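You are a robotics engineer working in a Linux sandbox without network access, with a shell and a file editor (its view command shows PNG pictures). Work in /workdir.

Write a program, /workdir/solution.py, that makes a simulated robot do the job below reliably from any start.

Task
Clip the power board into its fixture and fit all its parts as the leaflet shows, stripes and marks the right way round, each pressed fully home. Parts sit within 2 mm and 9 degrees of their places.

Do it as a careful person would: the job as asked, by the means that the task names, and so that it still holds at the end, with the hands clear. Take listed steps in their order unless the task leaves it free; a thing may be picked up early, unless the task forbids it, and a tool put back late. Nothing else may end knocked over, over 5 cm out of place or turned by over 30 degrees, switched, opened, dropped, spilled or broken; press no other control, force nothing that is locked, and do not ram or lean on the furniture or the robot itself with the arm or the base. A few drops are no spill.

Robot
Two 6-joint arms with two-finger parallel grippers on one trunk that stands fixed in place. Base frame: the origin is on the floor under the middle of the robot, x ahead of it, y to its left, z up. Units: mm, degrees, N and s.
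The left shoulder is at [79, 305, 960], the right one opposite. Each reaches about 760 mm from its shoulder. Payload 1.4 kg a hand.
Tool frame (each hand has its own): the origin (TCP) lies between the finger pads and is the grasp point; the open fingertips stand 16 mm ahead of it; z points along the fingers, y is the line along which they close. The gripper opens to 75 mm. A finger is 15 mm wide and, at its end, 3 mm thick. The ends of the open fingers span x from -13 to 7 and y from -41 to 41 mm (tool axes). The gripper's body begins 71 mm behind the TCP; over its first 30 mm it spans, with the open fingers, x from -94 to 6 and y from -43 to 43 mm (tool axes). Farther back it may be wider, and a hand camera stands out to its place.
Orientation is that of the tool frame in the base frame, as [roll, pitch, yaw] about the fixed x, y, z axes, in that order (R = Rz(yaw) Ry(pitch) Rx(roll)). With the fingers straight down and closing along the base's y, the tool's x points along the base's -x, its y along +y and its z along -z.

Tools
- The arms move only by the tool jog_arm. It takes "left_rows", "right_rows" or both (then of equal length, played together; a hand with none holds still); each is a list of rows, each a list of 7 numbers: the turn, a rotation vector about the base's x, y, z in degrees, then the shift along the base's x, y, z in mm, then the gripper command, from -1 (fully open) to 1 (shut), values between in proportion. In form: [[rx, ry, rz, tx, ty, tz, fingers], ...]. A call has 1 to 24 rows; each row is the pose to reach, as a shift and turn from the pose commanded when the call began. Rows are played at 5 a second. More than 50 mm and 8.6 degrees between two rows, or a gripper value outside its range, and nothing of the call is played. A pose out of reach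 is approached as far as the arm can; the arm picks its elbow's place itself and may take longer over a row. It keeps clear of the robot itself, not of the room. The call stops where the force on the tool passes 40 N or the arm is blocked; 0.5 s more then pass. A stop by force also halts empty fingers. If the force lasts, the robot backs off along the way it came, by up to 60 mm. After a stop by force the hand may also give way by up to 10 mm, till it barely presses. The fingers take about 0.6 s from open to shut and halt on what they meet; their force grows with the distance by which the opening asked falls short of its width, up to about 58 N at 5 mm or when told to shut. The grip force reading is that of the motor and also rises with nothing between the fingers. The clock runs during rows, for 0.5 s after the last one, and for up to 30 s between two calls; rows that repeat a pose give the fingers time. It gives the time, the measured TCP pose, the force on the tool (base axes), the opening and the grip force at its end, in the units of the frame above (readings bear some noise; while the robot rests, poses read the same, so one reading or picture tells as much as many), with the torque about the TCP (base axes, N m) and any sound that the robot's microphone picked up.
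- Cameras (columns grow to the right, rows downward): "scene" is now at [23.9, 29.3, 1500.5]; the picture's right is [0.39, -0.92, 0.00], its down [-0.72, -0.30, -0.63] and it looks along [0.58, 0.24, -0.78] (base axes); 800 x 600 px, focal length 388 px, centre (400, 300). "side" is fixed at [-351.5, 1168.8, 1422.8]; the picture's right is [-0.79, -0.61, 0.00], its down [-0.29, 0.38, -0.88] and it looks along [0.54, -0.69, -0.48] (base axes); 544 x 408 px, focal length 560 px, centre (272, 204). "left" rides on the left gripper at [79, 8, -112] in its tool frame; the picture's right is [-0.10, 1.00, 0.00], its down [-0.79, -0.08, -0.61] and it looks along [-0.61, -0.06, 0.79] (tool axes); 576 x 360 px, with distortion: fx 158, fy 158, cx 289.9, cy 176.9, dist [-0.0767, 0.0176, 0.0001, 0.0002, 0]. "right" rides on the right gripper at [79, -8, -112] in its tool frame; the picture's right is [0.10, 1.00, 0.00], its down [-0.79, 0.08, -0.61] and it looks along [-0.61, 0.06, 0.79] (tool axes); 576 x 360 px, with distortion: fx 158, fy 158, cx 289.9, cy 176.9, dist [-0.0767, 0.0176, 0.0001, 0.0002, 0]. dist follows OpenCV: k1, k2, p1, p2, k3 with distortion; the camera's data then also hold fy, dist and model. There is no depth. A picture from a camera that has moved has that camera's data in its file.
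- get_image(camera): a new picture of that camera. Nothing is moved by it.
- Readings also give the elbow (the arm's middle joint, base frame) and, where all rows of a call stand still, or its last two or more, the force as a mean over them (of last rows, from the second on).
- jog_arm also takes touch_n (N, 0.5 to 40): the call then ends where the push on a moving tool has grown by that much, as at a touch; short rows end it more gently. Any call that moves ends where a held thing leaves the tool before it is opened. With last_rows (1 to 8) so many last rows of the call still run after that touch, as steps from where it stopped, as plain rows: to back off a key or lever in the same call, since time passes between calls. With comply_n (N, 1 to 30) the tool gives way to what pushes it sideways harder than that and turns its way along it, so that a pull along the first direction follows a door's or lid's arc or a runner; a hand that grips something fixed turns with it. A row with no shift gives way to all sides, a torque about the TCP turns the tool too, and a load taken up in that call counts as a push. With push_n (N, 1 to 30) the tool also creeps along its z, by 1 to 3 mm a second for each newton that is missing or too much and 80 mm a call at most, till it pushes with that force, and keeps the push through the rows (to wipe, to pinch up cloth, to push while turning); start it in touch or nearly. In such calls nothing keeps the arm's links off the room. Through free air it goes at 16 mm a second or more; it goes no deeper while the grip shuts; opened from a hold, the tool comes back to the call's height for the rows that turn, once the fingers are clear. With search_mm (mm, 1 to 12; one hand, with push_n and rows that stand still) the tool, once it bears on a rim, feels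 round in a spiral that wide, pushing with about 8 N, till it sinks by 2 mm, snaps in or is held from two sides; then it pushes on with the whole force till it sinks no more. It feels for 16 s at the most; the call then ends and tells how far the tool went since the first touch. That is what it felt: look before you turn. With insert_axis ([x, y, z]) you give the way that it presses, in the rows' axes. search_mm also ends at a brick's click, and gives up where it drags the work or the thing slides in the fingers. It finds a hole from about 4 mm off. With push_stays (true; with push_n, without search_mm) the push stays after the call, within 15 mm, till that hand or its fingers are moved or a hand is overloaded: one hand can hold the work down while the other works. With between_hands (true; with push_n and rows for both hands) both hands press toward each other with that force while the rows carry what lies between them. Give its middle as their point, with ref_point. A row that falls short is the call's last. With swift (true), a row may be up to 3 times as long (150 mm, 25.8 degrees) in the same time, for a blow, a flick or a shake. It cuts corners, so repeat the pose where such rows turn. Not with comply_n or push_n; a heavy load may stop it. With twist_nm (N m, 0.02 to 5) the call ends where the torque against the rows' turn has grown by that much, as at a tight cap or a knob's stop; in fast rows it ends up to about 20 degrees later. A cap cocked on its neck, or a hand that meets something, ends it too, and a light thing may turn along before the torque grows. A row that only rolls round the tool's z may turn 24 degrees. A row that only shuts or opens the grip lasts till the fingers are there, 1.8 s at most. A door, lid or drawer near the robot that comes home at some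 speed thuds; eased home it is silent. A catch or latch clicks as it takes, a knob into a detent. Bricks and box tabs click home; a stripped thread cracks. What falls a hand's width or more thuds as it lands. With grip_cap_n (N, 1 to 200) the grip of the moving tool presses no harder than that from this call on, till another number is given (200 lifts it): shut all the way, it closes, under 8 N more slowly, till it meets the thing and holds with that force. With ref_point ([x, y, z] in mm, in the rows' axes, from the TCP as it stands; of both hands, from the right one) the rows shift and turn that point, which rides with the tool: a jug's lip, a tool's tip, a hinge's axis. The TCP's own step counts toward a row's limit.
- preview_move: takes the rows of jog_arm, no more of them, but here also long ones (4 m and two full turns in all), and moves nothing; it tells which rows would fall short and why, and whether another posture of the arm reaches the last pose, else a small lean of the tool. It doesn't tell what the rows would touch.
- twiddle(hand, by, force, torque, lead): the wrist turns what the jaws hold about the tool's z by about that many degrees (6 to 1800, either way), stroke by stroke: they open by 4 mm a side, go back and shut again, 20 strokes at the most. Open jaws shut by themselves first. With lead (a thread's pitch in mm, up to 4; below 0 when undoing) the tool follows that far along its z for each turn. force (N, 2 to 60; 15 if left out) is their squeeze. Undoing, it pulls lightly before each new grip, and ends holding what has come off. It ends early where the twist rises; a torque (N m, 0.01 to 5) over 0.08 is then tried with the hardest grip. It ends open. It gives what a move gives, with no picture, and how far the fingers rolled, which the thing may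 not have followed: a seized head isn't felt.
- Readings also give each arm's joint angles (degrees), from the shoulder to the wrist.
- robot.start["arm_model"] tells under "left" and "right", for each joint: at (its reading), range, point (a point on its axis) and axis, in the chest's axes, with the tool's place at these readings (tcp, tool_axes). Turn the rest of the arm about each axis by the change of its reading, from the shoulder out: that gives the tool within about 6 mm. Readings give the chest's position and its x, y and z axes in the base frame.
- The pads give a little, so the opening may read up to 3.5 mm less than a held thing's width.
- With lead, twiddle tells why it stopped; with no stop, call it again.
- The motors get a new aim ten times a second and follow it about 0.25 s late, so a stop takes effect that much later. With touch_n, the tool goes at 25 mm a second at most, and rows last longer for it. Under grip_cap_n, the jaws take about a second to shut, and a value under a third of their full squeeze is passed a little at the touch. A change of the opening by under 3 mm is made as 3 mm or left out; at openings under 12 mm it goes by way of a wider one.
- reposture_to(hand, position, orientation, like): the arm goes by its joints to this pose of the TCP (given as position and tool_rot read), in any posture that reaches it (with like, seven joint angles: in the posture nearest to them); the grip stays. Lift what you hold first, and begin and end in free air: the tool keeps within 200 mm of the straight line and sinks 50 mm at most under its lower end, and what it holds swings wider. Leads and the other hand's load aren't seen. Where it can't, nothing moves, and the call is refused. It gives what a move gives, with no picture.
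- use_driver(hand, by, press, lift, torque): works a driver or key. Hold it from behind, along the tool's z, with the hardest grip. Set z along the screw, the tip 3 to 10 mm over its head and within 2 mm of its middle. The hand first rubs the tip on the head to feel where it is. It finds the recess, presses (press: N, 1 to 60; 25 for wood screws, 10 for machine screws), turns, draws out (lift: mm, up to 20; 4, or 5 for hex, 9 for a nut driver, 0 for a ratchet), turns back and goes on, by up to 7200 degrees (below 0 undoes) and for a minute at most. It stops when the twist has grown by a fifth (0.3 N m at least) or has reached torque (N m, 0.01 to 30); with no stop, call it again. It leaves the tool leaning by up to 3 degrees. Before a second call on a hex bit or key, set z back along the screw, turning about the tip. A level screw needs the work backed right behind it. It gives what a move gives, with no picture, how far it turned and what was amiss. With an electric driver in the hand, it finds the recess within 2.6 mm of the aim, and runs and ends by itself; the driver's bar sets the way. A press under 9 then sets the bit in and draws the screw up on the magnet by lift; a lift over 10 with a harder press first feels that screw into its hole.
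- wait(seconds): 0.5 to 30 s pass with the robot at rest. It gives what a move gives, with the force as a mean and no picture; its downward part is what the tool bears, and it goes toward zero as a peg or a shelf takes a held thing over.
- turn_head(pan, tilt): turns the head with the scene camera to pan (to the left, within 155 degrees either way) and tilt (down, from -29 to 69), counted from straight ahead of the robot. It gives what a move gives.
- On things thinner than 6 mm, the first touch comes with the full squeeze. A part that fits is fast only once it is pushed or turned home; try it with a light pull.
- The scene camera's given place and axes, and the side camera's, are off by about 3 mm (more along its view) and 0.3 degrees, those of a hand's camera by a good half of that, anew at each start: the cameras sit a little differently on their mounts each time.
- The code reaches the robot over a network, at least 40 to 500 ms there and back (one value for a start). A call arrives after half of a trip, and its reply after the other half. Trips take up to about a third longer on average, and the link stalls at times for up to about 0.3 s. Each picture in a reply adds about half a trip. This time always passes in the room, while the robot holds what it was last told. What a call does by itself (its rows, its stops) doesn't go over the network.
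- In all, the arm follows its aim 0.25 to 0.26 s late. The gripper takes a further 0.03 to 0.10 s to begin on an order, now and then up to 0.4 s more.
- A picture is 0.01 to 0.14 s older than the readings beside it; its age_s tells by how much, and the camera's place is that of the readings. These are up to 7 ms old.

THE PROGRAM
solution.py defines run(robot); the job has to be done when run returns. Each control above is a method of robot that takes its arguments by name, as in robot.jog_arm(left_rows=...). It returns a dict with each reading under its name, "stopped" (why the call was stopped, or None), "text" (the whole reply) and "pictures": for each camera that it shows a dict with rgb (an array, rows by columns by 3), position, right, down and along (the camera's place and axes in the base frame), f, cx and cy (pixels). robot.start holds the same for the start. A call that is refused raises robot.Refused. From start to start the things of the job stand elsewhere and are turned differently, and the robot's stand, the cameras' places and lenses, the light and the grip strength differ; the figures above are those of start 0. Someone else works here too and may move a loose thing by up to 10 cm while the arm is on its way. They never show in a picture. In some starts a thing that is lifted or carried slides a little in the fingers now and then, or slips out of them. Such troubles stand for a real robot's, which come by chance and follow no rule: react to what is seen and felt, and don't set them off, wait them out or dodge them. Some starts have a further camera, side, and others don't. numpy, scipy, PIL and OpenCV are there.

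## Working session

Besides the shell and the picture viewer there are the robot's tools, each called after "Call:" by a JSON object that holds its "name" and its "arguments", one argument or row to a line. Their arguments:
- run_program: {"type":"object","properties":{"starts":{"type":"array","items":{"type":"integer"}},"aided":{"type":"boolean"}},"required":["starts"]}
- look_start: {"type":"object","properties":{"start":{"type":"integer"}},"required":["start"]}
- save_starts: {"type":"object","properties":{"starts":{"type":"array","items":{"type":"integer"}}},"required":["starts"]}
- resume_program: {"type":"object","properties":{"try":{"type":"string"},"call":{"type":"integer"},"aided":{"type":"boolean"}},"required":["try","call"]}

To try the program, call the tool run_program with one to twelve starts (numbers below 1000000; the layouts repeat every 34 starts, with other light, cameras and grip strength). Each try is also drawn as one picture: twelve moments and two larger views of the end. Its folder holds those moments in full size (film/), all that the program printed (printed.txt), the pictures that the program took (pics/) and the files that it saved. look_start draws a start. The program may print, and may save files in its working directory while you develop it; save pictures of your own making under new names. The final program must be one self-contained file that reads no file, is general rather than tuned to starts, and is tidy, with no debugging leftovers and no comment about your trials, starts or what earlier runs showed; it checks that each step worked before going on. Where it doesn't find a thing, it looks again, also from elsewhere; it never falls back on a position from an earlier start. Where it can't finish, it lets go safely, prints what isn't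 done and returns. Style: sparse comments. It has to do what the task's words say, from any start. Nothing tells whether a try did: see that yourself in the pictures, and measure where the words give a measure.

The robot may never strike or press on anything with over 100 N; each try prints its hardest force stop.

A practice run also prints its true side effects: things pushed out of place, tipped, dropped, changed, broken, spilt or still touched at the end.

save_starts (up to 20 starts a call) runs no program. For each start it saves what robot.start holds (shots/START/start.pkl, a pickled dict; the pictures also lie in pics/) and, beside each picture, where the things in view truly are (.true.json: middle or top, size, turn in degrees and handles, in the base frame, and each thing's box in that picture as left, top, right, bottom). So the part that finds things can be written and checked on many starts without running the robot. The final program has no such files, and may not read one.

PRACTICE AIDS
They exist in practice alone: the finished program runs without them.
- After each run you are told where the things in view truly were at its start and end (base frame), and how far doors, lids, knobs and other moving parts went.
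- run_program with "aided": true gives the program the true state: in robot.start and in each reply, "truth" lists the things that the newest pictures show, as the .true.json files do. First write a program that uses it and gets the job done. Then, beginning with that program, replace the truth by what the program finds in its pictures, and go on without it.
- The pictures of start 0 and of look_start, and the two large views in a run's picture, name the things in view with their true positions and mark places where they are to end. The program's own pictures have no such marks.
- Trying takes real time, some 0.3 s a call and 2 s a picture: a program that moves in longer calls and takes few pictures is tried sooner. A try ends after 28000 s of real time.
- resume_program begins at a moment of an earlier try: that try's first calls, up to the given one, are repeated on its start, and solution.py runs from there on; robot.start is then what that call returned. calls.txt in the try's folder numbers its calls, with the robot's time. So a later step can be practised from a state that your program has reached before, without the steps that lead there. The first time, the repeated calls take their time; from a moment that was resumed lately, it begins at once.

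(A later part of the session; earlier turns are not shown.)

View /workdir/v/a.png

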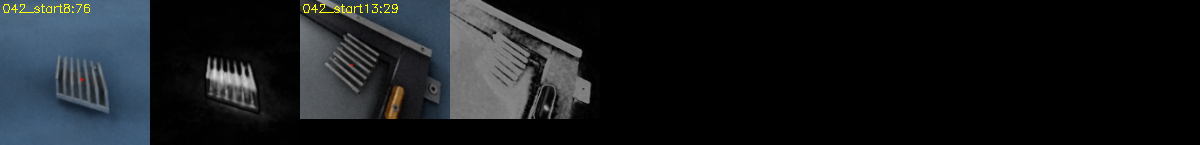

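```bash
cd /workdir && cat src/f_cell.py src/h_plan.py
```

```text
# ---------------------------------------------------------------- the bench: looking and moving about

SURE = 60
WINDOWS = np.array([0.0, 1.0, 0.0])


def convincing(found, least):
    return found.match + min(found.presence, 0.8) / 2 > least + 0.3 and found.presence > 0.2 and found.gain > 600 * (least - 0.55)


class View:
    """A picture from a hand's camera, good until something moves."""

    def __init__(self, bench, arm):
        self.bench, self.arm, self.shot = bench, arm, bench.rig.picture(arm.hand)

    def picture(self, thing=None):
        return Picture(self.shot.lens, self.shot.rgb, self.arm.tool @ self.arm.seat, self.bench.in_the_way(thing, self.arm))

    def expect(self, thing, T):
        """How the errors shift a thing against the camera, and how unsure that makes its place in the picture."""
        arm, belief = self.arm, self.bench.belief
        camera = adjoint(inv(arm.seat)) @ arm.effect() + belief.effect(arm, np.eye(6), 18)
        H = thing.effect() - adjoint(inv(T) @ arm.tool @ arm.seat) @ camera
        middle = thing.model.middle
        sight = apply(inv(T) @ arm.tool @ arm.seat, (0, 0, 0)) - middle
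        size = thing.model.box.half.max()
        noise = spread(0.15, 0.08 + 8 / size, pose(None, middle))
        noise[:3, :3] += np.outer(sight, sight) * (thing.kind.vague / size) ** 2
        return H, H @ belief.cov @ H.T + noise

    def measure(self, thing, start=None):
        picture, T, model = self.picture(thing), thing.world, thing.model
        cov, size = self.expect(thing, T)[1], model.box.half.max()
        points, root = np.r_[[model.middle], model.box.corners], np.linalg.cholesky(cov)
        moves = np.array([picture.project(apply(T @ twist(d), points)) - picture.project(apply(T, points)) for d in root.T])
        doubt, starts = np.median(np.sqrt((moves ** 2).sum((0, 2)))), [start]
        scales = [s for s in (4, 2.5, 1.5, 0.8) if s < doubt and s < 0.12 * size] + [0, 0]
        if start is None and doubt > 0.8 + 1.2 * scales[0]:
            sight = thing.middle - self.arm.eye
            search = Search(picture, thing.middle, norm(model.box.half), min(2.5 * doubt * norm(sight) / picture.lens.f, 60), sight)
            turns, depths = (-0.1, 0, 0.1) if size > 90 else (0,), (-0.12, 0, 0.15) if size > 90 and doubt > 12 else (0,)
            for _, found in search.best(model, [shifted(T @ pose(rz(a)), d * sight) for a in turns for d in depths], 1):
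                J, off = moves[:, 0], picture.project(apply(found, model.middle)) - picture.project(thing.middle)
                starts += [found if size > 90 else T @ twist(root @ J @ np.linalg.solve(J.T @ J + 0.1 * np.eye(2), off))] * int(norm(off) > 1.5)
        return max((fit(picture, model, T, cov, scales, start) for start in starts), key=lambda found: found.gain)

    def accept(self, thing, found):
        H, cov = self.expect(thing, thing.world)
        self.bench.belief.update(H, cov, found.cov, untwist(inv(thing.world) @ found.T))
        thing.eyes.append(apply(inv(thing.world), self.arm.eye))

    def weigh(self, part):
        """Counts the picture for and against the other ways in which a part may be turned."""
        picture, T, loose = self.picture(part), part.world, spread(1, 4, pose(None, part.model.middle))
        cov, ways = self.expect(part, T)[1] + loose, [(np.eye(4), 0.0)] + part.rivals
        starts, fits = [self.measure(part).T], [Estimate(T, cov, gain=-np.inf)] * len(ways)
        for start in starts:
            anew = [fit(picture, part.model, T @ F, carried(cov, inv(F)), (0.7, 0, 0), start @ F) for F, _ in ways]
            fits = [max(pair, key=lambda found: found.gain) for pair in zip(fits, anew)]
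            best = int(np.argmax([found.gain for found in fits]))
            if best and len(starts) < 2:
                starts.append(fits[best].T @ inv(ways[best][0]))
        scores = np.array([score + found.gain - (0 if part.holder else 30 * part.kind.oddity(found.T)) for (_, score), found in zip(ways, fits)])
        best = int(np.argmax(scores))
        self.bench.weighed(part, ways, fits)
        if fits[best].match < 0.4:
            return
        F = ways[best][0]
        part.rivals = [(inv(F) @ way, score - scores[best]) for k, ((way, _), score) in enumerate(zip(ways, scores))
                       if k != best and score > scores[best] - SURE]
        if best:
            part.put(part.T @ F, carried(self.bench.belief.of(part) + loose, inv(F)), part.holder)

    def observe(self, thing, least=0.5):
        found = self.measure(thing)
        if seen := convincing(found, least):
            self.accept(thing, found)
        self.bench.note(self, thing, found)
        return seen

    def shows(self, part):
        """Whether a part is near and in plain sight."""
        P = apply(inv(self.arm.tool @ self.arm.seat), part.middle)
        return ((np.abs(P[:2]) < P[2] * np.array((1.4, 0.85))).all() and norm(P) < 260
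                and hidden(part.model, part.world, self.arm.eye[None], self.bench.in_the_way(part, self.arm))[0] < 0.3)

    def in_place(self, part):
        """Whether a part's colours show where it is taken to be."""
        return fit(self.picture(part), part.model, part.world, spread(0.7, 1), (0.7, 0)).presence > 0.6

    def glance(self, thing):
        """Where a big thing is by this picture alone."""
        cov = spread(2.5, 0.8, pose(None, apply(inv(thing.world), self.arm.tip)))
        found = fit(self.picture(thing), thing.model, thing.world, cov, (2.5, 1.5, 0.7, 0, 0))
        self.bench.note(self, thing, found)
        return found.T if found.match > 0.4 else thing.world

    def take_bearings(self):
        """Corrects the arm by the board, if enough of that is in sight."""
        board = self.bench.board
        P = apply(inv(self.arm.tool @ self.arm.seat) @ board.T, [(x, y, 0) for x in (-70, 0, 70) for y in (-45, 0, 45)])
        inside = (np.abs(P[:, :2]) < P[:, 2:] * (1.7, 1.1)).all(1)
        return inside.sum() > 4 and unit(self.arm.eye - board.middle)[2] > 0.35 and self.observe(board, 0.55)

    def in_hand(self, part, T, free=1.0):
        """How a part seems to sit in the camera's own hand, starting from T."""
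        found = fit(self.picture(part), part.model, self.arm.tool @ T, free ** 2 * part.doubt((2.5, 0.3, 2.5), (0.5, 6, 0.5)))
        self.bench.note(self, part, found)
        return replace(found, T=inv(self.arm.tool) @ found.T)


def hidden(model, T, cameras, blockers):
    """The share of a thing that is out of each camera's sight."""
    spots = apply(T, model.middle + CORNERS * model.box.half * 0.6)
    lines = spots[:, None] + (cameras[:, None, None] - spots[:, None]) * np.geomspace(0.05, 0.9, 12)[:, None]
    blocked = clearance(pose(None, lines.reshape(-1, 3)), np.array([(0, 0, 0, 1.5)]), blockers, 1.0) < 0
    return blocked.reshape(lines.shape[:3]).any(2).mean(1)


def paced(path, poses, room):
    """Rows along a path, slower where there is little room."""
    steps = np.maximum(norm(np.diff(poses[:, :3, 3], axis=0), axis=1), 6 * angle(poses[1:], poses[:-1]))
    rows = np.r_[0, np.cumsum(steps / np.clip(1.2 * room[1:], 10, 42) + 1e-6)]
    at = np.linspace(0, rows[-1], math.ceil(rows[-1]) + 1)[1:]
    return np.stack([np.interp(at, rows, q) for q in path.T], 1)


def parking(hand, loaded):
    """Where an arm waits; with a load, over the table."""
    s = SIDE[hand]
    return inverse(hand, pose(aim(20 * s, 10), (400, 440 * s, 850)) if loaded else pose(aim(75 * s, 10), (150, 610 * s, 1000)))


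class Bench:
    """The arms among the things on the table."""

    def __init__(self, robot):
        self.rig = Rig(robot)
        self.arms, self.belief = self.rig.arms, self.rig.belief
        self.fixture, self.board, self.clips, self.mounted = None, None, {}, False
        self.parts, self.furniture, self.leaflet, self.props, self.unknown, self.duds = [], [], [], [], [], []

    def note(self, view, thing, found):
        pass

    def weighed(self, part, ways, fits):
        pass

    def held(self, arm):
        return next((thing for thing in [self.board] + self.parts if thing and thing.holder is arm), None)

    def loose(self, *skip):
        return [(thing.model, thing.world) for thing in [self.board] + self.parts if thing and thing not in skip]

    def clip_poses(self):
        return [(CLIP, self.fixture.T @ wing(pivot, turn)) for pivot, turn in self.clips.items()]

    def hands(self, *skip):
        return [(gripper(arm.hand, round(arm.gap)), arm.tool) for arm in self.arms.values() if arm not in skip]

    def in_the_way(self, thing, arm):
        """What may hide a thing from an arm's camera."""
        hands = self.hands(arm) + [(gripper(arm.hand, round(arm.gap), False), arm.tool)]
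        if thing is self.fixture:
            return hands + self.loose()
        return hands + self.loose(thing, self.board) + (self.clip_poses() if thing is self.board else [])

    def obstacles(self, *skip):
        bolted = [(FIXTURE, self.fixture.T)] + self.clip_poses() if self.fixture else []
        return [(PLINTH, np.eye(4))] + self.furniture + self.leaflet + self.props + self.unknown + bolted + self.loose(*skip)

    def room(self, arm, poses, alone=False):
        """Clearance of a hand and its load at some poses; alone, the other arm doesn't count."""
        load, balls, other = self.held(arm), bulk(arm.hand, round(max(arm.gap, arm.opening))), self.arms[OTHER[arm.hand]]
        if load:
            balls = np.r_[balls, rim(load.model, load.T)]
        obstacles = self.obstacles(load) + ([] if alone else self.hands(arm))
        room = np.minimum(clearance(poses, balls, obstacles, 40.0), height(poses, balls))
        q = arm.joints(poses)
        return np.min([room, berth(arm.hand, q) + 22] + ([] if alone else [apart(arm.hand, q, other.q)]), 0)

    def detours(self, arm, goal, chances):
        """Joint angles to pass on the way to a goal: the plain ways first, then random ones."""
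        start, end = arm.tool, arm.poses(goal)

        def via(T, h, way):
            home = unit((150, 250 * SIDE[arm.hand], 0) - T[:3, 3] * (1, 1, 0))
            return arm.joints(shifted(T, h * (UP, UP + home, 0.3 * UP - T[:3, 2], CHANCE.normal(UP - T[:3, 2]) / 2)[way]))

        for rise, fall, way in ((0, 0, 0), (40, 0, 0), (0, 40, 0), (40, 40, 0), (0, 70, 2), (70, 70, 2), (90, 90, 0), (70, 70, 1),
                                (150, 150, 0), (130, 130, 1), (130, 130, 2)):
            yield [via(T, h, way) for T, h in ((start, rise), (end, fall)) if h]
        for _ in range(chances):
            first, last = via(start, 60, 3), via(end, 60, 3)
            yield [first, CHANCE.normal(first + CHANCE.random(6) * (last - first), 0.15), last]

    def routes(self, arm, goal, chances=0):
        """Paths that lead to some joint angles over everything; the narrow ones last."""
        narrow = []
        for stops in self.detours(arm, goal, chances):
            stops = np.clip([arm.q, *stops, goal], *LIMITS.T)
            path = np.concatenate([stops[:1]] + [np.linspace(a, b, int(deg(np.abs(b - a).max()) / 2) + 5)[1:] for a, b in zip(stops, stops[1:])])
            poses = arm.poses(path)
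            room, P = self.room(arm, poses), poses[:, :3, 3]
            need = np.minimum(np.minimum(room[0] + 0.3 * norm(P - P[0], axis=1), room[-1] + 0.3 * norm(P - P[-1], axis=1)) - 2, 25)
            if (lack := (need - room).max()) <= 0:
                yield paced(path, poses, room)
            elif lack < 3:
                narrow.append((lack, paced(path, poses, room)))
        yield from (path for _, path in sorted(narrow, key=lambda entry: entry[0]))

    def passable(self, arm, goal):
        return next(self.routes(arm, goal), None) is not None

    def travel(self, arm, goal, opening=None, yielding=False):
        """Takes a hand to a pose, or to joint angles; the other arm makes way if it has to."""
        goal, other = goal if goal.ndim == 1 else arm.joints(goal), self.arms[OTHER[arm.hand]]
        arm.opening = arm.opening if opening is None else opening
        for last in (yielding, True):
            if arm.adrift and self.room(arm, arm.tool[None])[0] > 8:
                arm.reset()
            paths = itertools.islice(self.routes(arm, goal, 120 if last or self.held(other) else 20), 30 if last else 8)
            path = next(filter(arm.allowed, paths), None)
            if path is not None and arm.follow([*path, goal]):
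                if arm.adrift or norm(arm.tip - apply(arm.poses(goal), TIP)) > 9:
                    arm.reset()
                    return arm.settle(arm.poses(goal), 3)
                return arm.learn(path[max(len(path) - 3, 0)], 0.08)
            if last:
                break
            with suppress(Trouble):
                self.park(other)
        raise Trouble(f"the {arm.hand} arm has no clear way")

    def park(self, arm):
        goal = parking(arm.hand, self.held(arm))
        if np.abs(arm.q - goal).max() > 0.1:
            self.travel(arm, goal, yielding=True)

    def make_way(self, arm, place):
        """Parks the other arm if it is near a place."""
        other = self.arms[OTHER[arm.hand]]
        if norm((np.r_[limbs(other.hand, other.q), [other.tip]] - place)[:, :2], axis=1).min() < 190:
            self.park(other)

    def viewpoints(self, arm, place, distances, yaws, leans, rolls=(0,), offs=(12,), asides=(0,)):
        """Reachable tool poses from which the camera sees a place, clear of its own fingers."""
        radial = deg(math.atan2(place[1] - 300 * SIDE[arm.hand], place[0] - 60))
        distance, yaw, lean, roll, off, aside = (g.ravel() for g in np.meshgrid(distances, np.add(yaws, radial), leans, rolls, offs, asides))
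        R, sight = aim(yaw, lean, roll), distance[:, None] * (ry(rad(-off)) @ rx(rad(aside)) @ UP)
        poses = pose(R, place - (R @ (mount(arm.hand)[:3, 3] + sight)[..., None])[..., 0])
        return poses[(slack(arm.hand, arm.joints(poses)) > 6) & (height(poses, bulk(arm.hand, 75)) > 25)]

    def vantages(self, arm, thing):
        """Poses for a good look at a thing that adds to the last one, the best first."""
        place, T, size = thing.middle, thing.world, max(norm(thing.model.box.half) / 50, 1)
        poses = self.viewpoints(arm, place, np.array((120, 160, 210, 270)) * size ** 0.5, range(-90, 91, 30), range(-10, 56, 13),
                                offs=(0, 17), asides=(-30, 0, 30))
        cameras = apply(poses, arm.seat[:3, 3])
        far = norm(place - cameras, axis=1)
        sight = (place - cameras) / far[:, None]
        cost = far / 110 / size + 0.3 * np.abs(arm.joints(poses) - arm.q).max(1) + np.maximum(sight[:, 2] + 0.5, 0) * 3
        cost += 0.6 * np.maximum(sight @ T[:3, 2] + 0.4, 0) + sum(2 * (sight @ unit(place - apply(T, eye))) ** 2 for eye in thing.eyes[-1:])
        cost += 0.8 * sight[:, 2] + 2.5 * np.maximum(sight @ WINDOWS - 0.3, 0)
        uv = self.rig.lenses[arm.hand].project(apply(inv(poses @ arm.seat), apply(T, thing.model.box.corners)))
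        cost += np.maximum(np.abs(uv - self.rig.lenses[arm.hand].centre) - (230, 155), 0).max((1, 2)) / 20
        cost += 3 * hidden(thing.model, T, cameras, self.loose(thing, self.board) + self.unknown + self.leaflet)
        return poses[np.argsort(cost)]

    def face(self, arm, thing, shun=()):
        """Takes a hand's camera to a good look at a thing, keeping off some shapes; tells whether there is one."""
        poses, busy = self.vantages(arm, thing)[:200], self.held(self.arms[OTHER[arm.hand]]) is not None
        room = np.minimum(self.room(arm, poses, not busy), clearance(poses, bulk(arm.hand, round(arm.gap)), shun)) if len(poses) else []
        for last in (busy, True):
            for T in poses[np.greater(room, 24)][:8]:
                if self.passable(arm, arm.joints(T)):
                    self.travel(arm, T)
                    return True
            if last:
                return False
            self.park(self.arms[OTHER[arm.hand]])

    def seat_camera(self, arm):
        """Finds how the camera sits, and how sharp it is, from its view of the open fingers."""
        view, cov = View(self, arm), self.belief.of(arm)[18:, 18:]
        shot, model = view.shot, fingers(round(arm.gap))
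        picture = Picture(shot.lens, shot.rgb, arm.seat, [(Model([Solid("black", (-100, 30), 80, (-90, -38))]), np.eye(4))])
        J = -adjoint(arm.seat)
        cov = J @ cov @ J.T + spread(0.1, 0.03)
        found = fit(picture, model, np.eye(4), cov, (2, 1, 0, 0))
        if found.match > 0.6:
            self.belief.update(self.belief.effect(arm, J, 18), cov, found.cov, untwist(found.T))
            self.focus(Picture(shot.lens, shot.rgb, picture.camera, picture.others), model, found.T)
        return found.match > 0.6

    @staticmethod
    def focus(picture, model, T):
        def match(softness):
            picture.lens.softness = softness
            return fit(picture, model, T, spread(0.2, 0.05), (0,)).match
        picture.lens.softness = max((0.45, 0.6, 0.75, 0.9, 1.1, 1.35), key=match)

    def calibrate(self, arm):
        """Learns an arm's errors by looking at the fixture from several sides."""
        place = self.fixture.T[:3, 3]
        arm.forget()
        poses = self.viewpoints(arm, place, (240, 330), range(-75, 76, 25), (-10, 10, 30, 50), (-20, 0, 20))
        joints = arm.joints(poses[(poses[:, 2, 3] > TABLE + 120) & (self.room(arm, poses, True) > 25)])
        picks = [int(draw(3 * norm(joints - joints.mean(0), axis=1), 1)[0])]
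        while len(picks) < min(7, len(joints)):
            picks.append(int(np.argmax(norm(joints[:, None] - joints[picks], axis=2).min(1))))
        seated, seen, first = False, 0, picks[0]
        while picks:
            pick = first if first in picks else min(picks, key=lambda k: np.abs(joints[k] - arm.q).max())
            picks.remove(pick)
            self.travel(arm, joints[pick], 75)
            seated = seated or self.seat_camera(arm)
            seen += View(self, arm).observe(self.fixture, 0.65 if seen < 2 else 0.5)
            if seen < 3:
                self.belief.blur(arm, spread(2.0, 0.2))
        if seen < 4:
            raise Trouble(f"the {arm.hand} camera can't make out the fixture")
        arm.calibrated = True


# ---------------------------------------------------------------- choosing grasps

HANDING = 1.0
TURNS = Rotation.random(1500, random_state=0).as_matrix()


def back(T, distance):
    return T @ pose(None, (0, 0, -distance))


class Planner(Scout):
    def other(self, arm):
        return self.arms[OTHER[arm.hand]]

    def reach(self, arm, part, G, places, spare, leeway=0, tolls=0):
        """What it costs to have each grasp on a part at the best of some places, and which place that is."""
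        cost, where = np.full(len(G), np.inf), np.zeros(len(G), int)
        down = np.einsum("pk,gkc->pgc", places[:, 2, :3], G.T[:, :3, 1:3])
        p, g = np.nonzero((np.abs(down[..., 0]) < 0.45) & (down[..., 1] < -0.3))
        p, g = np.array([p, g])[:, draw(G.cost[g], 20000)]
        W = places[p] @ G.T[g]
        free = np.minimum(slack(arm.hand, arm.joints(W)), slack(arm.hand, arm.joints(shifted(W, 25 * UP))) + 2) - leeway
        own = np.where(free > 1, 2.5 / np.maximum(free, 1), np.inf) + 3 * down[p, g, 0] ** 2 + np.broadcast_to(tolls, len(places))[p]
        for width in np.unique(G.width):
            balls = bulk(arm.hand, width + spare, leeway)
            which = np.flatnonzero(G.width[g] == width)
            own[which] += 0.3 * tight(height(W[which], balls), 0.3)
            order = which[draw(own[which] + G.cost[g[which]], len(which))]
            own[order[800:]], which = np.inf, order[:800][np.isfinite(own[order[:800]])]
            own[which] += tight(clearance(W[which], balls, self.obstacles(part), 8.0), 0.7)
        order = np.argsort(-own)
        cost[g[order]], where[g[order]] = own[order], p[order]
        return cost, where

    def fitting(self, arm, part, goal, G, leeway=0):
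        if part.name == "fuse":
            G = replace(G, cost=np.where(G.width > 20, G.cost, np.inf))
        cost, where = self.reach(arm, part, G, goal @ part.kind.alike, 6, leeway)
        cost += 6 * part.kind.snaps * np.maximum((part.kind.alike[where] @ G.T)[:, 2, 2] + 0.75, 0)
        return np.where(np.isfinite(G.cost), cost, np.inf), where

    def onward(self, arm, part, goal, G, depth):
        """The grasps that lead to a goal with no more than so many hand-overs, with the cost of the rest."""
        direct = G.plus(self.fitting(arm, part, goal, G, 4)[0])
        if not depth or not len(G):
            return direct
        takers = self.onward(self.arms[OTHER[arm.hand]], part, goal, grasps(part.kind), depth - 1).sample(110)
        some = G.sample(110)
        handed = some.plus(HANDING + (together(arm.hand, some, takers) + takers.cost).min(1, initial=np.inf))
        return Grasps.join([direct, handed]).plus(0)

    def picks(self, arm, part):
        G = grasps(part.kind)
        return G.plus(self.reach(arm, part, G, part.T[None], 13)[0])

    def rough_picks(self, arm, part):
        """Grasps that need not be square to a part: the fingers turn it as they shut."""
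        if part is self.board:
            return self.picks(arm, part)
        sets = []
        for turn in (-28, -14, 0, 14, 28):
            twisted = turned(part.T, rz(rad(turn)), part.middle)
            for G in (grasps(part.kind), grasps(part.kind, True)):
                G = G.plus(self.reach(arm, part, G, twisted[None], 13 + abs(turn) // 3)[0] + abs(turn) / 20)[:40]
                G.T = inv(part.T) @ twisted @ G.T
                sets.append(G[[clearance(T[None], bulk(arm.hand, min(width + 15 + abs(turn) // 3, 75)), [(part.model, np.eye(4))])[0] > 2.5
                               for T, width in zip(G.T, G.width)]])
        return Grasps.join(sets).plus(0)

    def touches(self, arm, part, point):
        """Tool poses with the fingertips on a point of a part, the most upright first."""
        yaw, lean = (g.ravel() for g in np.meshgrid(range(0, 360, 10), range(0, 56, 3)))
        R = aim(yaw, lean)
        poses, balls = pose(R, point - R @ (0.75, 0, 16) + np.outer(5.75 * np.sin(rad(lean)), UP)), bulk(arm.hand, 10)
        free = np.minimum(*(slack(arm.hand, arm.joints(shifted(poses, z * UP))) for z in (0, 30)))
        good = (free > 3) & (np.minimum(height(poses, balls), clearance(poses, balls, self.obstacles(part))) > 1.5)
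        return poses[good][np.argsort((lean + 60 / np.maximum(free, 1))[good])]

    def first_grasp(self, part, goal):
        """The cost, the hand and the grasp with which a part is best taken up on its way to a goal."""
        picks, best = {arm: self.picks(arm, part) for arm in self.arms.values()}, (np.inf, None, None)
        for depth, enough in enumerate((2.0, 3.5, 0) if part is not self.board else (0,)):
            for arm, G in picks.items():
                G = self.onward(arm, part, goal, G, depth)
                if len(G) and G.cost[0] < best[0]:
                    best = G.cost[0], arm, G[:1]
            if best[0] < enough:
                break
        return best

    def best_place(self, part, goal, places, tolls=0):
        """From which of some places a part is best taken to its goal, and at what cost."""
        best = np.inf, places[0]
        for depth, enough in enumerate((2.5, 0) if part is not self.board else (0,)):
            for arm in self.arms.values():
                G = self.onward(arm, part, goal, grasps(part.kind), depth).sample(400)
                cost, where = self.reach(arm, part, G, places, 13, 3, tolls - np.min(tolls))
                if (cost + G.cost).min(initial=np.inf) < best[0]:
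                    best = (cost + G.cost).min(), places[where[np.argmin(cost + G.cost)]]
            if best[0] < enough:
                break
        return best

    def takings(self, part, goal):
        """The grasps with which the other hand may take a part over."""
        giver, taker, G = part.holder, self.other(part.holder), grasps(part.kind)
        direct = self.onward(taker, part, goal, G, 0).sample(1500)
        direct = direct.plus(HANDING + together(giver.hand, part.grasp, direct)[0])
        if direct.cost.min(initial=np.inf) < 4:
            return direct.sample(12)
        some = G.sample(2000)
        some = self.onward(taker, part, goal, some.plus(HANDING + together(giver.hand, part.grasp, some)[0]), 1)
        return Grasps.join([direct, some]).sample(12)

    def showings(self, part):
        """Poses of the other hand, in a held part's frame, from which it sees what the holder's own camera can't."""
        arm, helper, n = part.holder, self.other(part.holder), 1500
        R, middle = TURNS[CHANCE.permutation(len(TURNS))[:n]], part.model.middle
        sight = (R @ ry(rad(CHANCE.uniform(-28, -8, n))) @ rx(rad(CHANCE.uniform(-20, 20, n))))[:, :, 2]
        far = CHANCE.uniform(95, 150, n)
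        cameras = middle - far[:, None] * sight
        T, holder = pose(R, cameras) @ inv(helper.seat), [(gripper(arm.hand, part.width), inv(part.T))]
        own = unit(middle - apply(inv(part.T), arm.seat[:3, 3]))
        cost = far / 80 + 3 * hidden(part.model, np.eye(4), cameras, holder) + 3 * (sight @ own) ** 2 - np.abs(sight @ part.T[1, :3])
        cost += sum(1.5 * np.maximum(sight @ unit(middle - eye), 0) ** 4 for eye in part.eyes[-3:])
        cost += np.maximum(sight[:, 2] + 0.55, 0) * (2.5 if part.doubtful or part.kind.axis == 2 else 0.8)
        cost += np.where(clearance(T, bulk(helper.hand, round(helper.gap)), holder + [(part.model, np.eye(4))]) > 22, 0, np.inf)
        return Grasps(T, np.full(n, round(helper.gap)), np.zeros(n)).plus(cost)[:60]

    def meetings(self, part, options, distance):
        """Poses of the holder, each with an option that the other hand can get to from some distance back; the best first."""
        giver, taker = part.holder, self.other(part.holder)
        spots = np.array(list(itertools.product((300, 370, 440), (-110, 0, 110), (TABLE + 90, TABLE + 140))))
        places = pose(TURNS, spots[:, None]).reshape(-1, 4, 4) @ pose(None, -part.model.middle)
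        places = places[slack(giver.hand, giver.joints(places @ inv(part.T))) > 10]
        places, options = places[CHANCE.integers(len(places), size=40000)], options[CHANCE.integers(len(options), size=40000)]
        A, B = places @ inv(part.T), places @ options.T
        qa, qb = giver.joints(A), taker.joints(B)
        free = np.minimum(slack(giver.hand, qa), slack(taker.hand, qb))
        over = np.abs(apply(inv(self.fixture.T), places[:, :3, 3])[:, :2]) < (130, 95)
        cost = options.cost + 12 / np.maximum(free, 1e-3) + 0.7 * (A[:, 2, 2] + (B @ taker.seat)[:, 2, 2]) + places[:, 2, 3] / 250
        cost += 0.3 * over.all(1) + 0.15 * np.abs(qa - giver.q).max(1)
        best = np.argsort(cost)[:min(300, (free > 8).sum())]
        A, B, options = A[best], B[best], options[best]
        ok = apart(giver.hand, qa[best], qb[best]) > 20
        for arm, T, gap in ((giver, A, part.width), (taker, B, min(options.width.max(initial=0) + 16, 75))):
            for poses in (T, back(T, distance)):
                balls = bulk(arm.hand, gap)
                ok &= (slack(arm.hand, arm.joints(poses)) > 5) & (height(poses, balls) > 28)
                ok &= clearance(poses, balls, self.obstacles(part)) > 26
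        return [(A[k], options[[k]]) for k in np.flatnonzero(ok)[:10]]
```

```bash
cd /workdir && cat src/i_work.py
```

```text
# ---------------------------------------------------------------- handling

def raised(T, height):
    """A tool pose lifted without taking a finger toward what lies between them."""
    return shifted(T, height * unit(UP - T[2, 1] * T[:3, 1]))


def squared(kind, T):
    """How a part comes to sit in the tool frame when the fingers shut on it, and its width there."""
    across = T[1, :3]
    axis = int(np.argmax(np.abs(across)))
    if kind.axis is None or axis == kind.axis:
        normal = np.sign(across[axis]) * np.eye(3)[axis]
    else:
        normal, axis = unit(across * (np.arange(3) != kind.axis)), 1
    face = next(face for face in (*kind.pinches, *kind.makeshift, kind.ends) if face.across == axis)
    T = turned(T, rotation(np.cross(T[:3, :3] @ normal, (0, 1, 0))), apply(T, face.centre))
    return shifted(T, (0, -apply(T, face.centre)[1], 0)), round(2 * face.half[axis])


class Hunt:
    """The search for the holes that a held thing goes into: it is dabbed down wherever they are likeliest to be.

    A spot is a shift along x and y and a turn, given as the way that it takes the pins."""

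    def __init__(self, bench, part, base, seat, level, doubt):
        self.bench, self.arm, self.part, self.base, self.seat = bench, part.holder, part, base, seat
        self.spin = part.kind.alike[np.argmin(angle(base.T @ seat @ part.kind.alike, part.world))]
        self.lever = max(map(norm, part.model.legs), default=90)
        self.guesses = CHANCE.multivariate_normal(np.zeros(6), doubt, 600)[:, [0, 1, 5]] * (1, 1, self.lever) * CHANCE.choice((1, 1, 2), (600, 1))
        self.level, self.highest, self.landings, self.bias, self.spot = level, level + 2.2, np.zeros((0, 4)), np.zeros(3), None

    def over(self, *heights):
        turn = rz(self.spot[2] / self.lever)
        return [self.base.T @ self.seat @ pose(turn, (*self.spot[:2], self.level + z)) @ self.spin @ inv(self.part.T) for z in heights]

    def stance(self):
        """The thing's spot and height by the camera alone, as a load bends the arm more than it reads."""
        view, board = View(self.bench, self.arm), self.part is self.bench.board
        off = inv(view.glance(self.base) @ self.seat) @ (view.glance(self.part) if board else self.part.world) @ inv(self.spin)
        return np.r_[off[:2, 3], heading(off) * self.lever, apply(off, BOARD_CORNERS * board)[:, 2].max()]

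    def likeliest(self):
        close = np.exp(-cdist(self.guesses, self.landings[:, :3]) ** 2)
        odds = np.where(self.landings[:, 3] < self.level - 1, 0.1 + close, 1 - 0.9 * close).prod(1)
        return self.guesses[np.argmax(np.exp(-cdist(self.guesses, self.guesses) ** 2 / 1.5) @ odds)]

    def dab(self, push, spot=None):
        """Sets the thing down once; gives how far it sank."""
        rise = [] if self.spot is None else self.over(-2, -1, 0, 2, 4)
        self.spot = (self.likeliest() if spot is None else spot) - self.bias
        self.arm.settle(*self.over(6), 2, via=rise + self.over(6))
        self.arm.bear(push, apply(self.base.T @ self.seat, self.part.model.middle), *self.over(4, 2.5, 1, -0.5, -2))
        self.landings = np.r_[self.landings, [self.stance()]]
        self.bias += (self.landings[-1, :3] - self.spot - self.bias) / (min(len(self.landings), 4) + 0.4)
        self.level = min(np.percentile(self.landings[:, 3], 70, method="higher"), self.highest)
        self.bench.dabbed(self.part, len(self.landings), self.spot, self.landings[-1], self.level)
        return self.level - self.landings[-1, 3]

    def leave(self):
        self.arm.glide(*self.over(-2, 0, 3, 6, 35), step=10)


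class Worker(Planner):
    def look(self, arm, *things, least=0.4):
        view = View(self, arm)
        return all([view.observe(thing, least) for thing in things])

    def examine(self, view, part):
        """Finds a part that may have shifted, and which way round it is."""
        scale = 0.4 if part is self.board else 1
        if not part.holder:
            self.belief.blur(part, part.doubt((1.5, 1.5, 0.1), (0.3, 0.3, 3 * scale)))
        for least in (0.5, 0.6):
            if part.rivals:
                view.weigh(part)
            if view.observe(part, least):
                return True
            self.belief.blur(part, part.doubt((3, 0.3, 3), (1, 9 * scale, 1)) if part.holder else part.doubt((6, 6, 0.5), (2, 2, 10 * scale)))
        return False

    def check(self, part):
        """Looks at a loose part from new sides till it is clear how it lies."""
        arm, misses = self.nearer(part.middle), 0
        self.make_way(arm, part.middle)
        for _ in range(3):
            if not self.face(arm, part):
                return
            view, before = View(self, arm), part.T
            if self.examine(view, part):
                if not part.doubtful and angle(before, part.T) < 12:
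                    return
            elif part is self.board or not self.refind(view, part):
                misses += 1
                if misses > 1:
                    self.forget(part)

    def refind(self, view, part):
        found = self.classify(view.picture(part), part.middle, [part.name])
        for score, name, guesses in found:
            if name == part.name and score > 0.6 * found[0][0]:
                self.recognise(view, part, guesses)
                return True
        return False

    def meet(self, part, options, distance):
        """Brings a held part and the other hand together; gives the option that this came to."""
        giver, taker = part.holder, self.other(part.holder)
        for A, option in self.meetings(part, options, distance) if len(options) else []:
            goal = giver.joints(A)
            if not self.passable(giver, goal) or apart(giver.hand, goal, taker.q) < 25:
                self.park(taker)
            now, giver.q = giver.q, goal
            clear = self.passable(taker, taker.joints(back(part.world @ option.T[0], distance)))
            giver.q = now
            if clear:
                self.travel(giver, goal)
                self.travel(taker, back(part.world @ option.T[0], distance), min(option.width[0] + 15, 75) if distance else None)
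                return option

    def gauge(self, part):
        """Shows a held part to the other hand's camera, to learn how it sits in the fingers."""
        arm, helper = part.holder, self.other(part.holder)
        self.belief.blur(part, part.doubt((1.5, 0.1, 1.5), (0.3, 4, 0.3)) + spread(0, 5 * (np.arange(3) == part.kind.axis)))
        for k in range(4):
            if not self.meet(part, self.showings(part), 0):
                self.park(helper)
                continue
            views, before = [View(self, helper), View(self, arm)], part.T
            for view in views:
                view.take_bearings()
            seen = all([self.examine(view, part) for view in views])
            part.gauged = views[1].in_hand(part, part.T).T
            if seen and angle(before, part.T) < 8 and norm(before[:3, 3] - part.T[:3, 3]) < 4 and (k > 1 or not part.doubtful):
                return
        if part.gauged is None:
            part.gauged = View(self, arm).in_hand(part, part.T).T

    def unmoved(self, part, view):
        """Whether a part still sits in the fingers as it was gauged."""
        now, then = view.in_hand(part, part.gauged), view.in_hand(part, part.gauged, 0.04)
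        a, b = (view.picture().project(apply(view.arm.tool @ T, part.model.hull)) for T in (now.T, part.gauged))
        moved = self.slid(norm(a - b, axis=1).mean()) > 1.8 + 0.7 * part.slides and now.gain > then.gain + 15
        if moved or max(now.match, then.match) < 0.3 - 0.15 * part.slides:
            part.gauged, part.slides = None, part.slides + 1
        return part.gauged is not None

    def slid(self, x):
        return x

    def seize(self, arm, part):
        arm.grip(0)
        T, width = squared(part.kind, inv(arm.tool) @ part.world)
        if not width - 4.5 - PIN * (abs(T[1, 2]) > 0.9) < arm.gap < width + 3:
            arm.grip(min(width + 14, 75))
            return False
        giver, opening = part.holder, part.width + 12
        part.put(T, spread((1.2, 0.3, 1.2), (0.7, 3, 0.7), pose(T[:3, :3].T, apply(inv(T), TIP))), arm)
        part.width, arm.clamped, arm.weight = width, arm.gap, part.kind.weight
        if giver:
            giver.grip(opening)
        return True

    def release(self, part, spare=12, rise=40):
        arm = part.holder
        part.put(part.world, spread(1, 20 / norm(part.model.box.half) + 0.5, pose(None, part.model.middle)))
        arm.grip(part.width + spare)
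        arm.glide(raised(arm.tool, 12), raised(arm.tool, rise), step=10)

    def pick(self, arm, part, grasp):
        G, twist = grasp.T[0], 1 - np.abs(grasp.T[0, :3, 1]).max() if part.kind.axis is None else 0
        self.make_way(arm, part.middle)
        self.travel(arm, raised(part.T @ G, 30), min(grasp.width[0] + 15 + 80 * twist, 75))
        view, before = View(self, arm), part.T
        seen = self.examine(view, part) or view.in_place(part)
        if not seen or norm(apply(before, part.model.middle) - part.middle) > 12 or angle(before, part.T) > 20:
            self.check(part)
            return False
        arm.settle(raised(part.T @ G, 10), 2, 10)
        self.look(arm, part)
        arm.settle(part.T @ G, 1.2, 5)
        held, level = self.seize(arm, part), arm.tip[2]
        arm.glide(raised(arm.tool, 10), shifted(arm.tool, 35 * UP), step=10)
        if not held:
            self.forget(part)
        if part is not self.board:
            part.suspect(part.kind.flips, -50)
            for pull in (14, 20, 26, 32):
                if arm.tip[2] < level + 15:
                    arm.bear(-pull, part.middle)
                    arm.bear(0, part.middle)
        return True

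    def drag(self, part):
        """Draws a thing that can't be gripped where it lies nearer, with the fingertips on its top."""
        arm = self.nearer(part.middle)
        way = unit(((60, 300 * SIDE[arm.hand], 0) - part.middle) * (1, 1, 0))

        def top():
            line = part.middle + 45 * way * (part is self.board) + np.outer(np.arange(40, -40, -0.25), UP)
            gaps = part.model.distance(apply(inv(part.T), line))
            return line[np.argmax(gaps < max(gaps.min(), 0) + 0.3)]

        point = top()
        if not len(touches := self.touches(arm, part, point)):
            raise Trouble(f"no hand can get at the {part.name}")
        self.make_way(arm, point)
        self.travel(arm, shifted(touches[0], 25 * UP), 4)
        if self.examine(View(self, arm), part) and norm(top() - point) < 12:
            touch = shifted(touches[0], top() - point)
            arm.settle(shifted(touch, 6 * UP), 2)
            arm.bear(3, None, *[shifted(touch, z * UP) for z in (4, 2, 0, -2)])
            arm.follow([arm.joints(shifted(touch, d * way - 2 * UP)) for d in range(0, 46, 3)], 3)
            arm.glide(arm.tool, shifted(arm.tool, 30 * UP), step=10)
            part.put(shifted(part.T, 30 * way), part.doubt((10, 10, 3), (4, 4, 8)))
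            part.unsettle()
        self.check(part)

    def forget(self, part):
        if part is self.board:
            self.board = None
        else:
            self.parts.remove(part)
            self.duds.append((part.name, part.middle))
        raise Trouble(f"the {part.name} is not where it was")

    def put_down(self, part, place):
        arm = part.holder
        self.make_way(arm, place[:3, 3])
        self.travel(arm, shifted(place, 25 * UP) @ inv(part.T))
        arm.glide(*[shifted(place, z * UP) @ inv(part.T) for z in (6, 3, 0, -2, -3.5)], step=8)
        self.release(part)
        part.put(place, part.doubt((5, 5, 1), (4, 4, 8)))
        part.unsettle()
        self.examine(View(self, arm), part)
        self.check(part)

    def hand_over(self, part, options):
        """Passes a part to the other hand; tells whether there is a way to."""
        giver, taker = part.holder, self.other(part.holder)
        grasp = self.meet(part, options, 55)
        if not grasp:
            return False
        view = View(self, giver)
        view.take_bearings()
        if not self.unmoved(part, view):
            return True
        for distance in (25, 8, 0):
            view = View(self, taker)
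            view.take_bearings()
            if not view.observe(part, 0.4) and distance > 20:
                part.gauged = None
                return True
            taker.settle(back(part.world @ grasp.T[0], distance), 1 + distance / 15, 5 + distance / 4)
        free = giver if self.seize(taker, part) else taker
        free.glide(back(free.tool, 15), back(free.tool, 55), step=10)
        if free is taker:
            raise Trouble(f"the {taker.hand} hand got no hold of the {part.name}")
        return True

    def dabbed(self, *a):
        pass

    def press(self, arm, point, most=35):
        """Bears down harder and harder till something snaps, short of the force at which the robot would back off."""
        start = arm.tool
        for push in [push for push in (8, 17, 23, 27, 31, 35) if arm.push < push <= most]:
            if self.rig.snapped or not arm.bear(push, point, start) or norm(arm.force) > 35:
                break
            self.pressed(arm, push)
        arm.bear(0, point, shifted(start, min((arm.tool - start)[2, 3], 0) * UP))
        self.pressed(arm, 0)

    def pressed(self, *a):
        pass

    def lay_on(self, part, slot):
        """Sets the fuse down on its clips, again and again till it is midway between the holder's ends."""
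        hunt = Hunt(self, part, self.board, slot.entry, 0, np.eye(6))
        for k in range(16):
            hunt.dab(1, np.zeros(3))
            if (np.abs(hunt.landings[-1, :2]) < np.array([0.35, 1.2]) + 0.04 * k).all():
                return True
        hunt.leave()
        return False

    def poke(self, arm, touch, point):
        """Presses on a point with the fingertips."""
        arm.opening = 10
        arm.settle(shifted(touch, 9 * UP), 0.8)
        arm.glide(*[shifted(touch, z * UP) for z in (7, 5, 3, 1, -1)])
        self.press(arm, point)
        arm.glide(shifted(arm.tool, 15 * UP), step=10)
        arm.opening = 44
        arm.glide(shifted(arm.tool, 25 * UP), step=10)

    def snap_in(self, arm, part, slot, R):
        """Presses the fuse through its clips, if it lies right on them."""
        view = View(self, arm)
        view.observe(self.board)
        entry = self.board.T @ slot.entry
        part.put(entry, spread((2, 1, 2), 3))
        seen, off = view.observe(part, 0.4), (inv(entry) @ part.T)[:3, 3]
        self.dabbed(part, 99, off, off, seen)
        if not seen or (np.abs(off) < (1.2, 2.5, 9)).all():
            point = entry[:3, 3] - 3 * UP
            self.poke(arm, pose(R, point - R @ (0.75, 0, 21)), point)

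    def tamp(self, arm, part):
        """Presses on a part's top."""
        point = apply(part.T, (*part.model.middle[:2], part.model.box.corners[:, 2].max()))
        for touch in self.touches(arm, part, point)[:1]:
            self.travel(arm, shifted(touch, 20 * UP), 10)
            self.look(arm, self.board)
            self.poke(arm, touch, point)

    def push_home(self, part, slot):
        """Finds the holes and presses the part in. The first dab goes wide, to learn how high it stands on its pins."""
        arm, kind = part.holder, part.kind
        doubt = part.doubt((0.7, 0.5, 0.7), (0.7, 2, 0.7)) + spread(0, (0, 0, 4 * (kind.axis == 2)))
        hunt = Hunt(self, part, self.board, slot.seat, PIN, doubt)
        for k in range(18):
            sunk = hunt.dab(12 if kind.snaps else 7, None if k else (-3.5 * np.sign(slot.place[0]), 0, 0))
            if sunk > 0.9 and (kind.snaps or sunk < 3.8):
                self.press(arm, part.middle, 35 if kind.snaps else 17)
                sunk = hunt.level - hunt.stance()[3]
            if self.rig.snapped or sunk > 3.3:
                arm.bear(0, part.middle)
                return True
            if k > 1 and hunt.level < 1.3:
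                break
        hunt.leave()
        return False

    def insert(self, part, slot):
        """Fits the part that a hand holds; tells whether it got to try."""
        arm, fuse = part.holder, part.name == "fuse"
        seat = slot.entry @ part.kind.alike[self.fitting(arm, part, self.board.T @ slot.entry, part.grasp)[1][0]]
        goal = self.board.T @ seat
        self.make_way(arm, goal[:3, 3])
        high = next(h for h in (14, 24, 34, 44, 54) if h > 50 or self.room(arm, (shifted(goal, h * UP) @ inv(part.T))[None], True)[0] > 8)
        self.travel(arm, shifted(goal, high * UP) @ inv(part.T))
        view = View(self, arm)
        view.observe(self.board)
        if not self.unmoved(part, view):
            return False
        arm.settle(shifted(self.board.T @ seat, high * UP) @ inv(part.T), 1.5)
        self.rig.snapped = False
        if not (self.lay_on if fuse else self.push_home)(part, slot):
            part.gauged = None
            part.suspect(part.kind.flips, -5)
            raise Trouble(f"the {part.name} doesn't go in")
        R = arm.tool[:3, :3]
        self.release(part, 6)
        part.slot, part.rivals, part.credit = slot, [], 40
        if fuse:
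            self.snap_in(arm, part, slot, R)
        part.put(self.board.T @ slot.seat, part.doubt(0.3, 0.5))
        if part.kind.snaps and not self.rig.snapped and not fuse:
            self.tamp(arm, part)
        self.audit(arm, part)
        return True

    def sits(self, part, view):
        """Whether a picture shows a part down in its seat, level and the right way round."""
        seat, picture = self.board.T @ part.slot.seat, view.picture(part)
        found = fit(picture, part.model, seat, part.doubt((0.7, 0.7, 3), (3, 3, 1)))
        self.note(view, part, found)
        off = inv(seat) @ found.T
        self.turned_round(off)
        if not convincing(found, 0.4) or abs(off[2, 3]) > 2.2 or off[2, 2] < math.cos(rad(6)):
            return False
        right, wrong = (fit(picture, part.model, seat @ pose(rz(a)), spread(0.7, 1), (0.7, 0, 0)).gain for a in (0, math.pi))
        part.credit += (right - wrong) * part.kind.marked
        part.eyes.append(apply(inv(seat), view.arm.eye))
        return part.credit > 0

    def audit(self, arm, *parts):
        """Makes sure that some parts sit right, and the other fitted ones in sight; what doesn't counts as loose again."""
        view = View(self, arm)
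        if view.observe(self.board):
            parts += tuple(part for part in self.parts if part.slot and part not in parts and view.shows(part))
        amiss = [part for part in parts if not self.sits(part, view)]
        for part in list(amiss):
            for looker in (arm, arm, self.other(arm), self.other(arm)):
                if part in amiss and self.face(looker, part):
                    view = View(self, looker)
                    view.observe(self.board)
                    amiss = [other for other in amiss if not ((other is part or view.shows(other)) and self.sits(other, view))]
        for part in amiss:
            part.slot = None
            part.put(part.T, part.doubt(3, 6))
            part.suspect(part.kind.flips, -10)
        if amiss:
            raise Trouble(f"the {amiss[0].name} doesn't sit right")

    def turned_round(self, *a):
        pass
```

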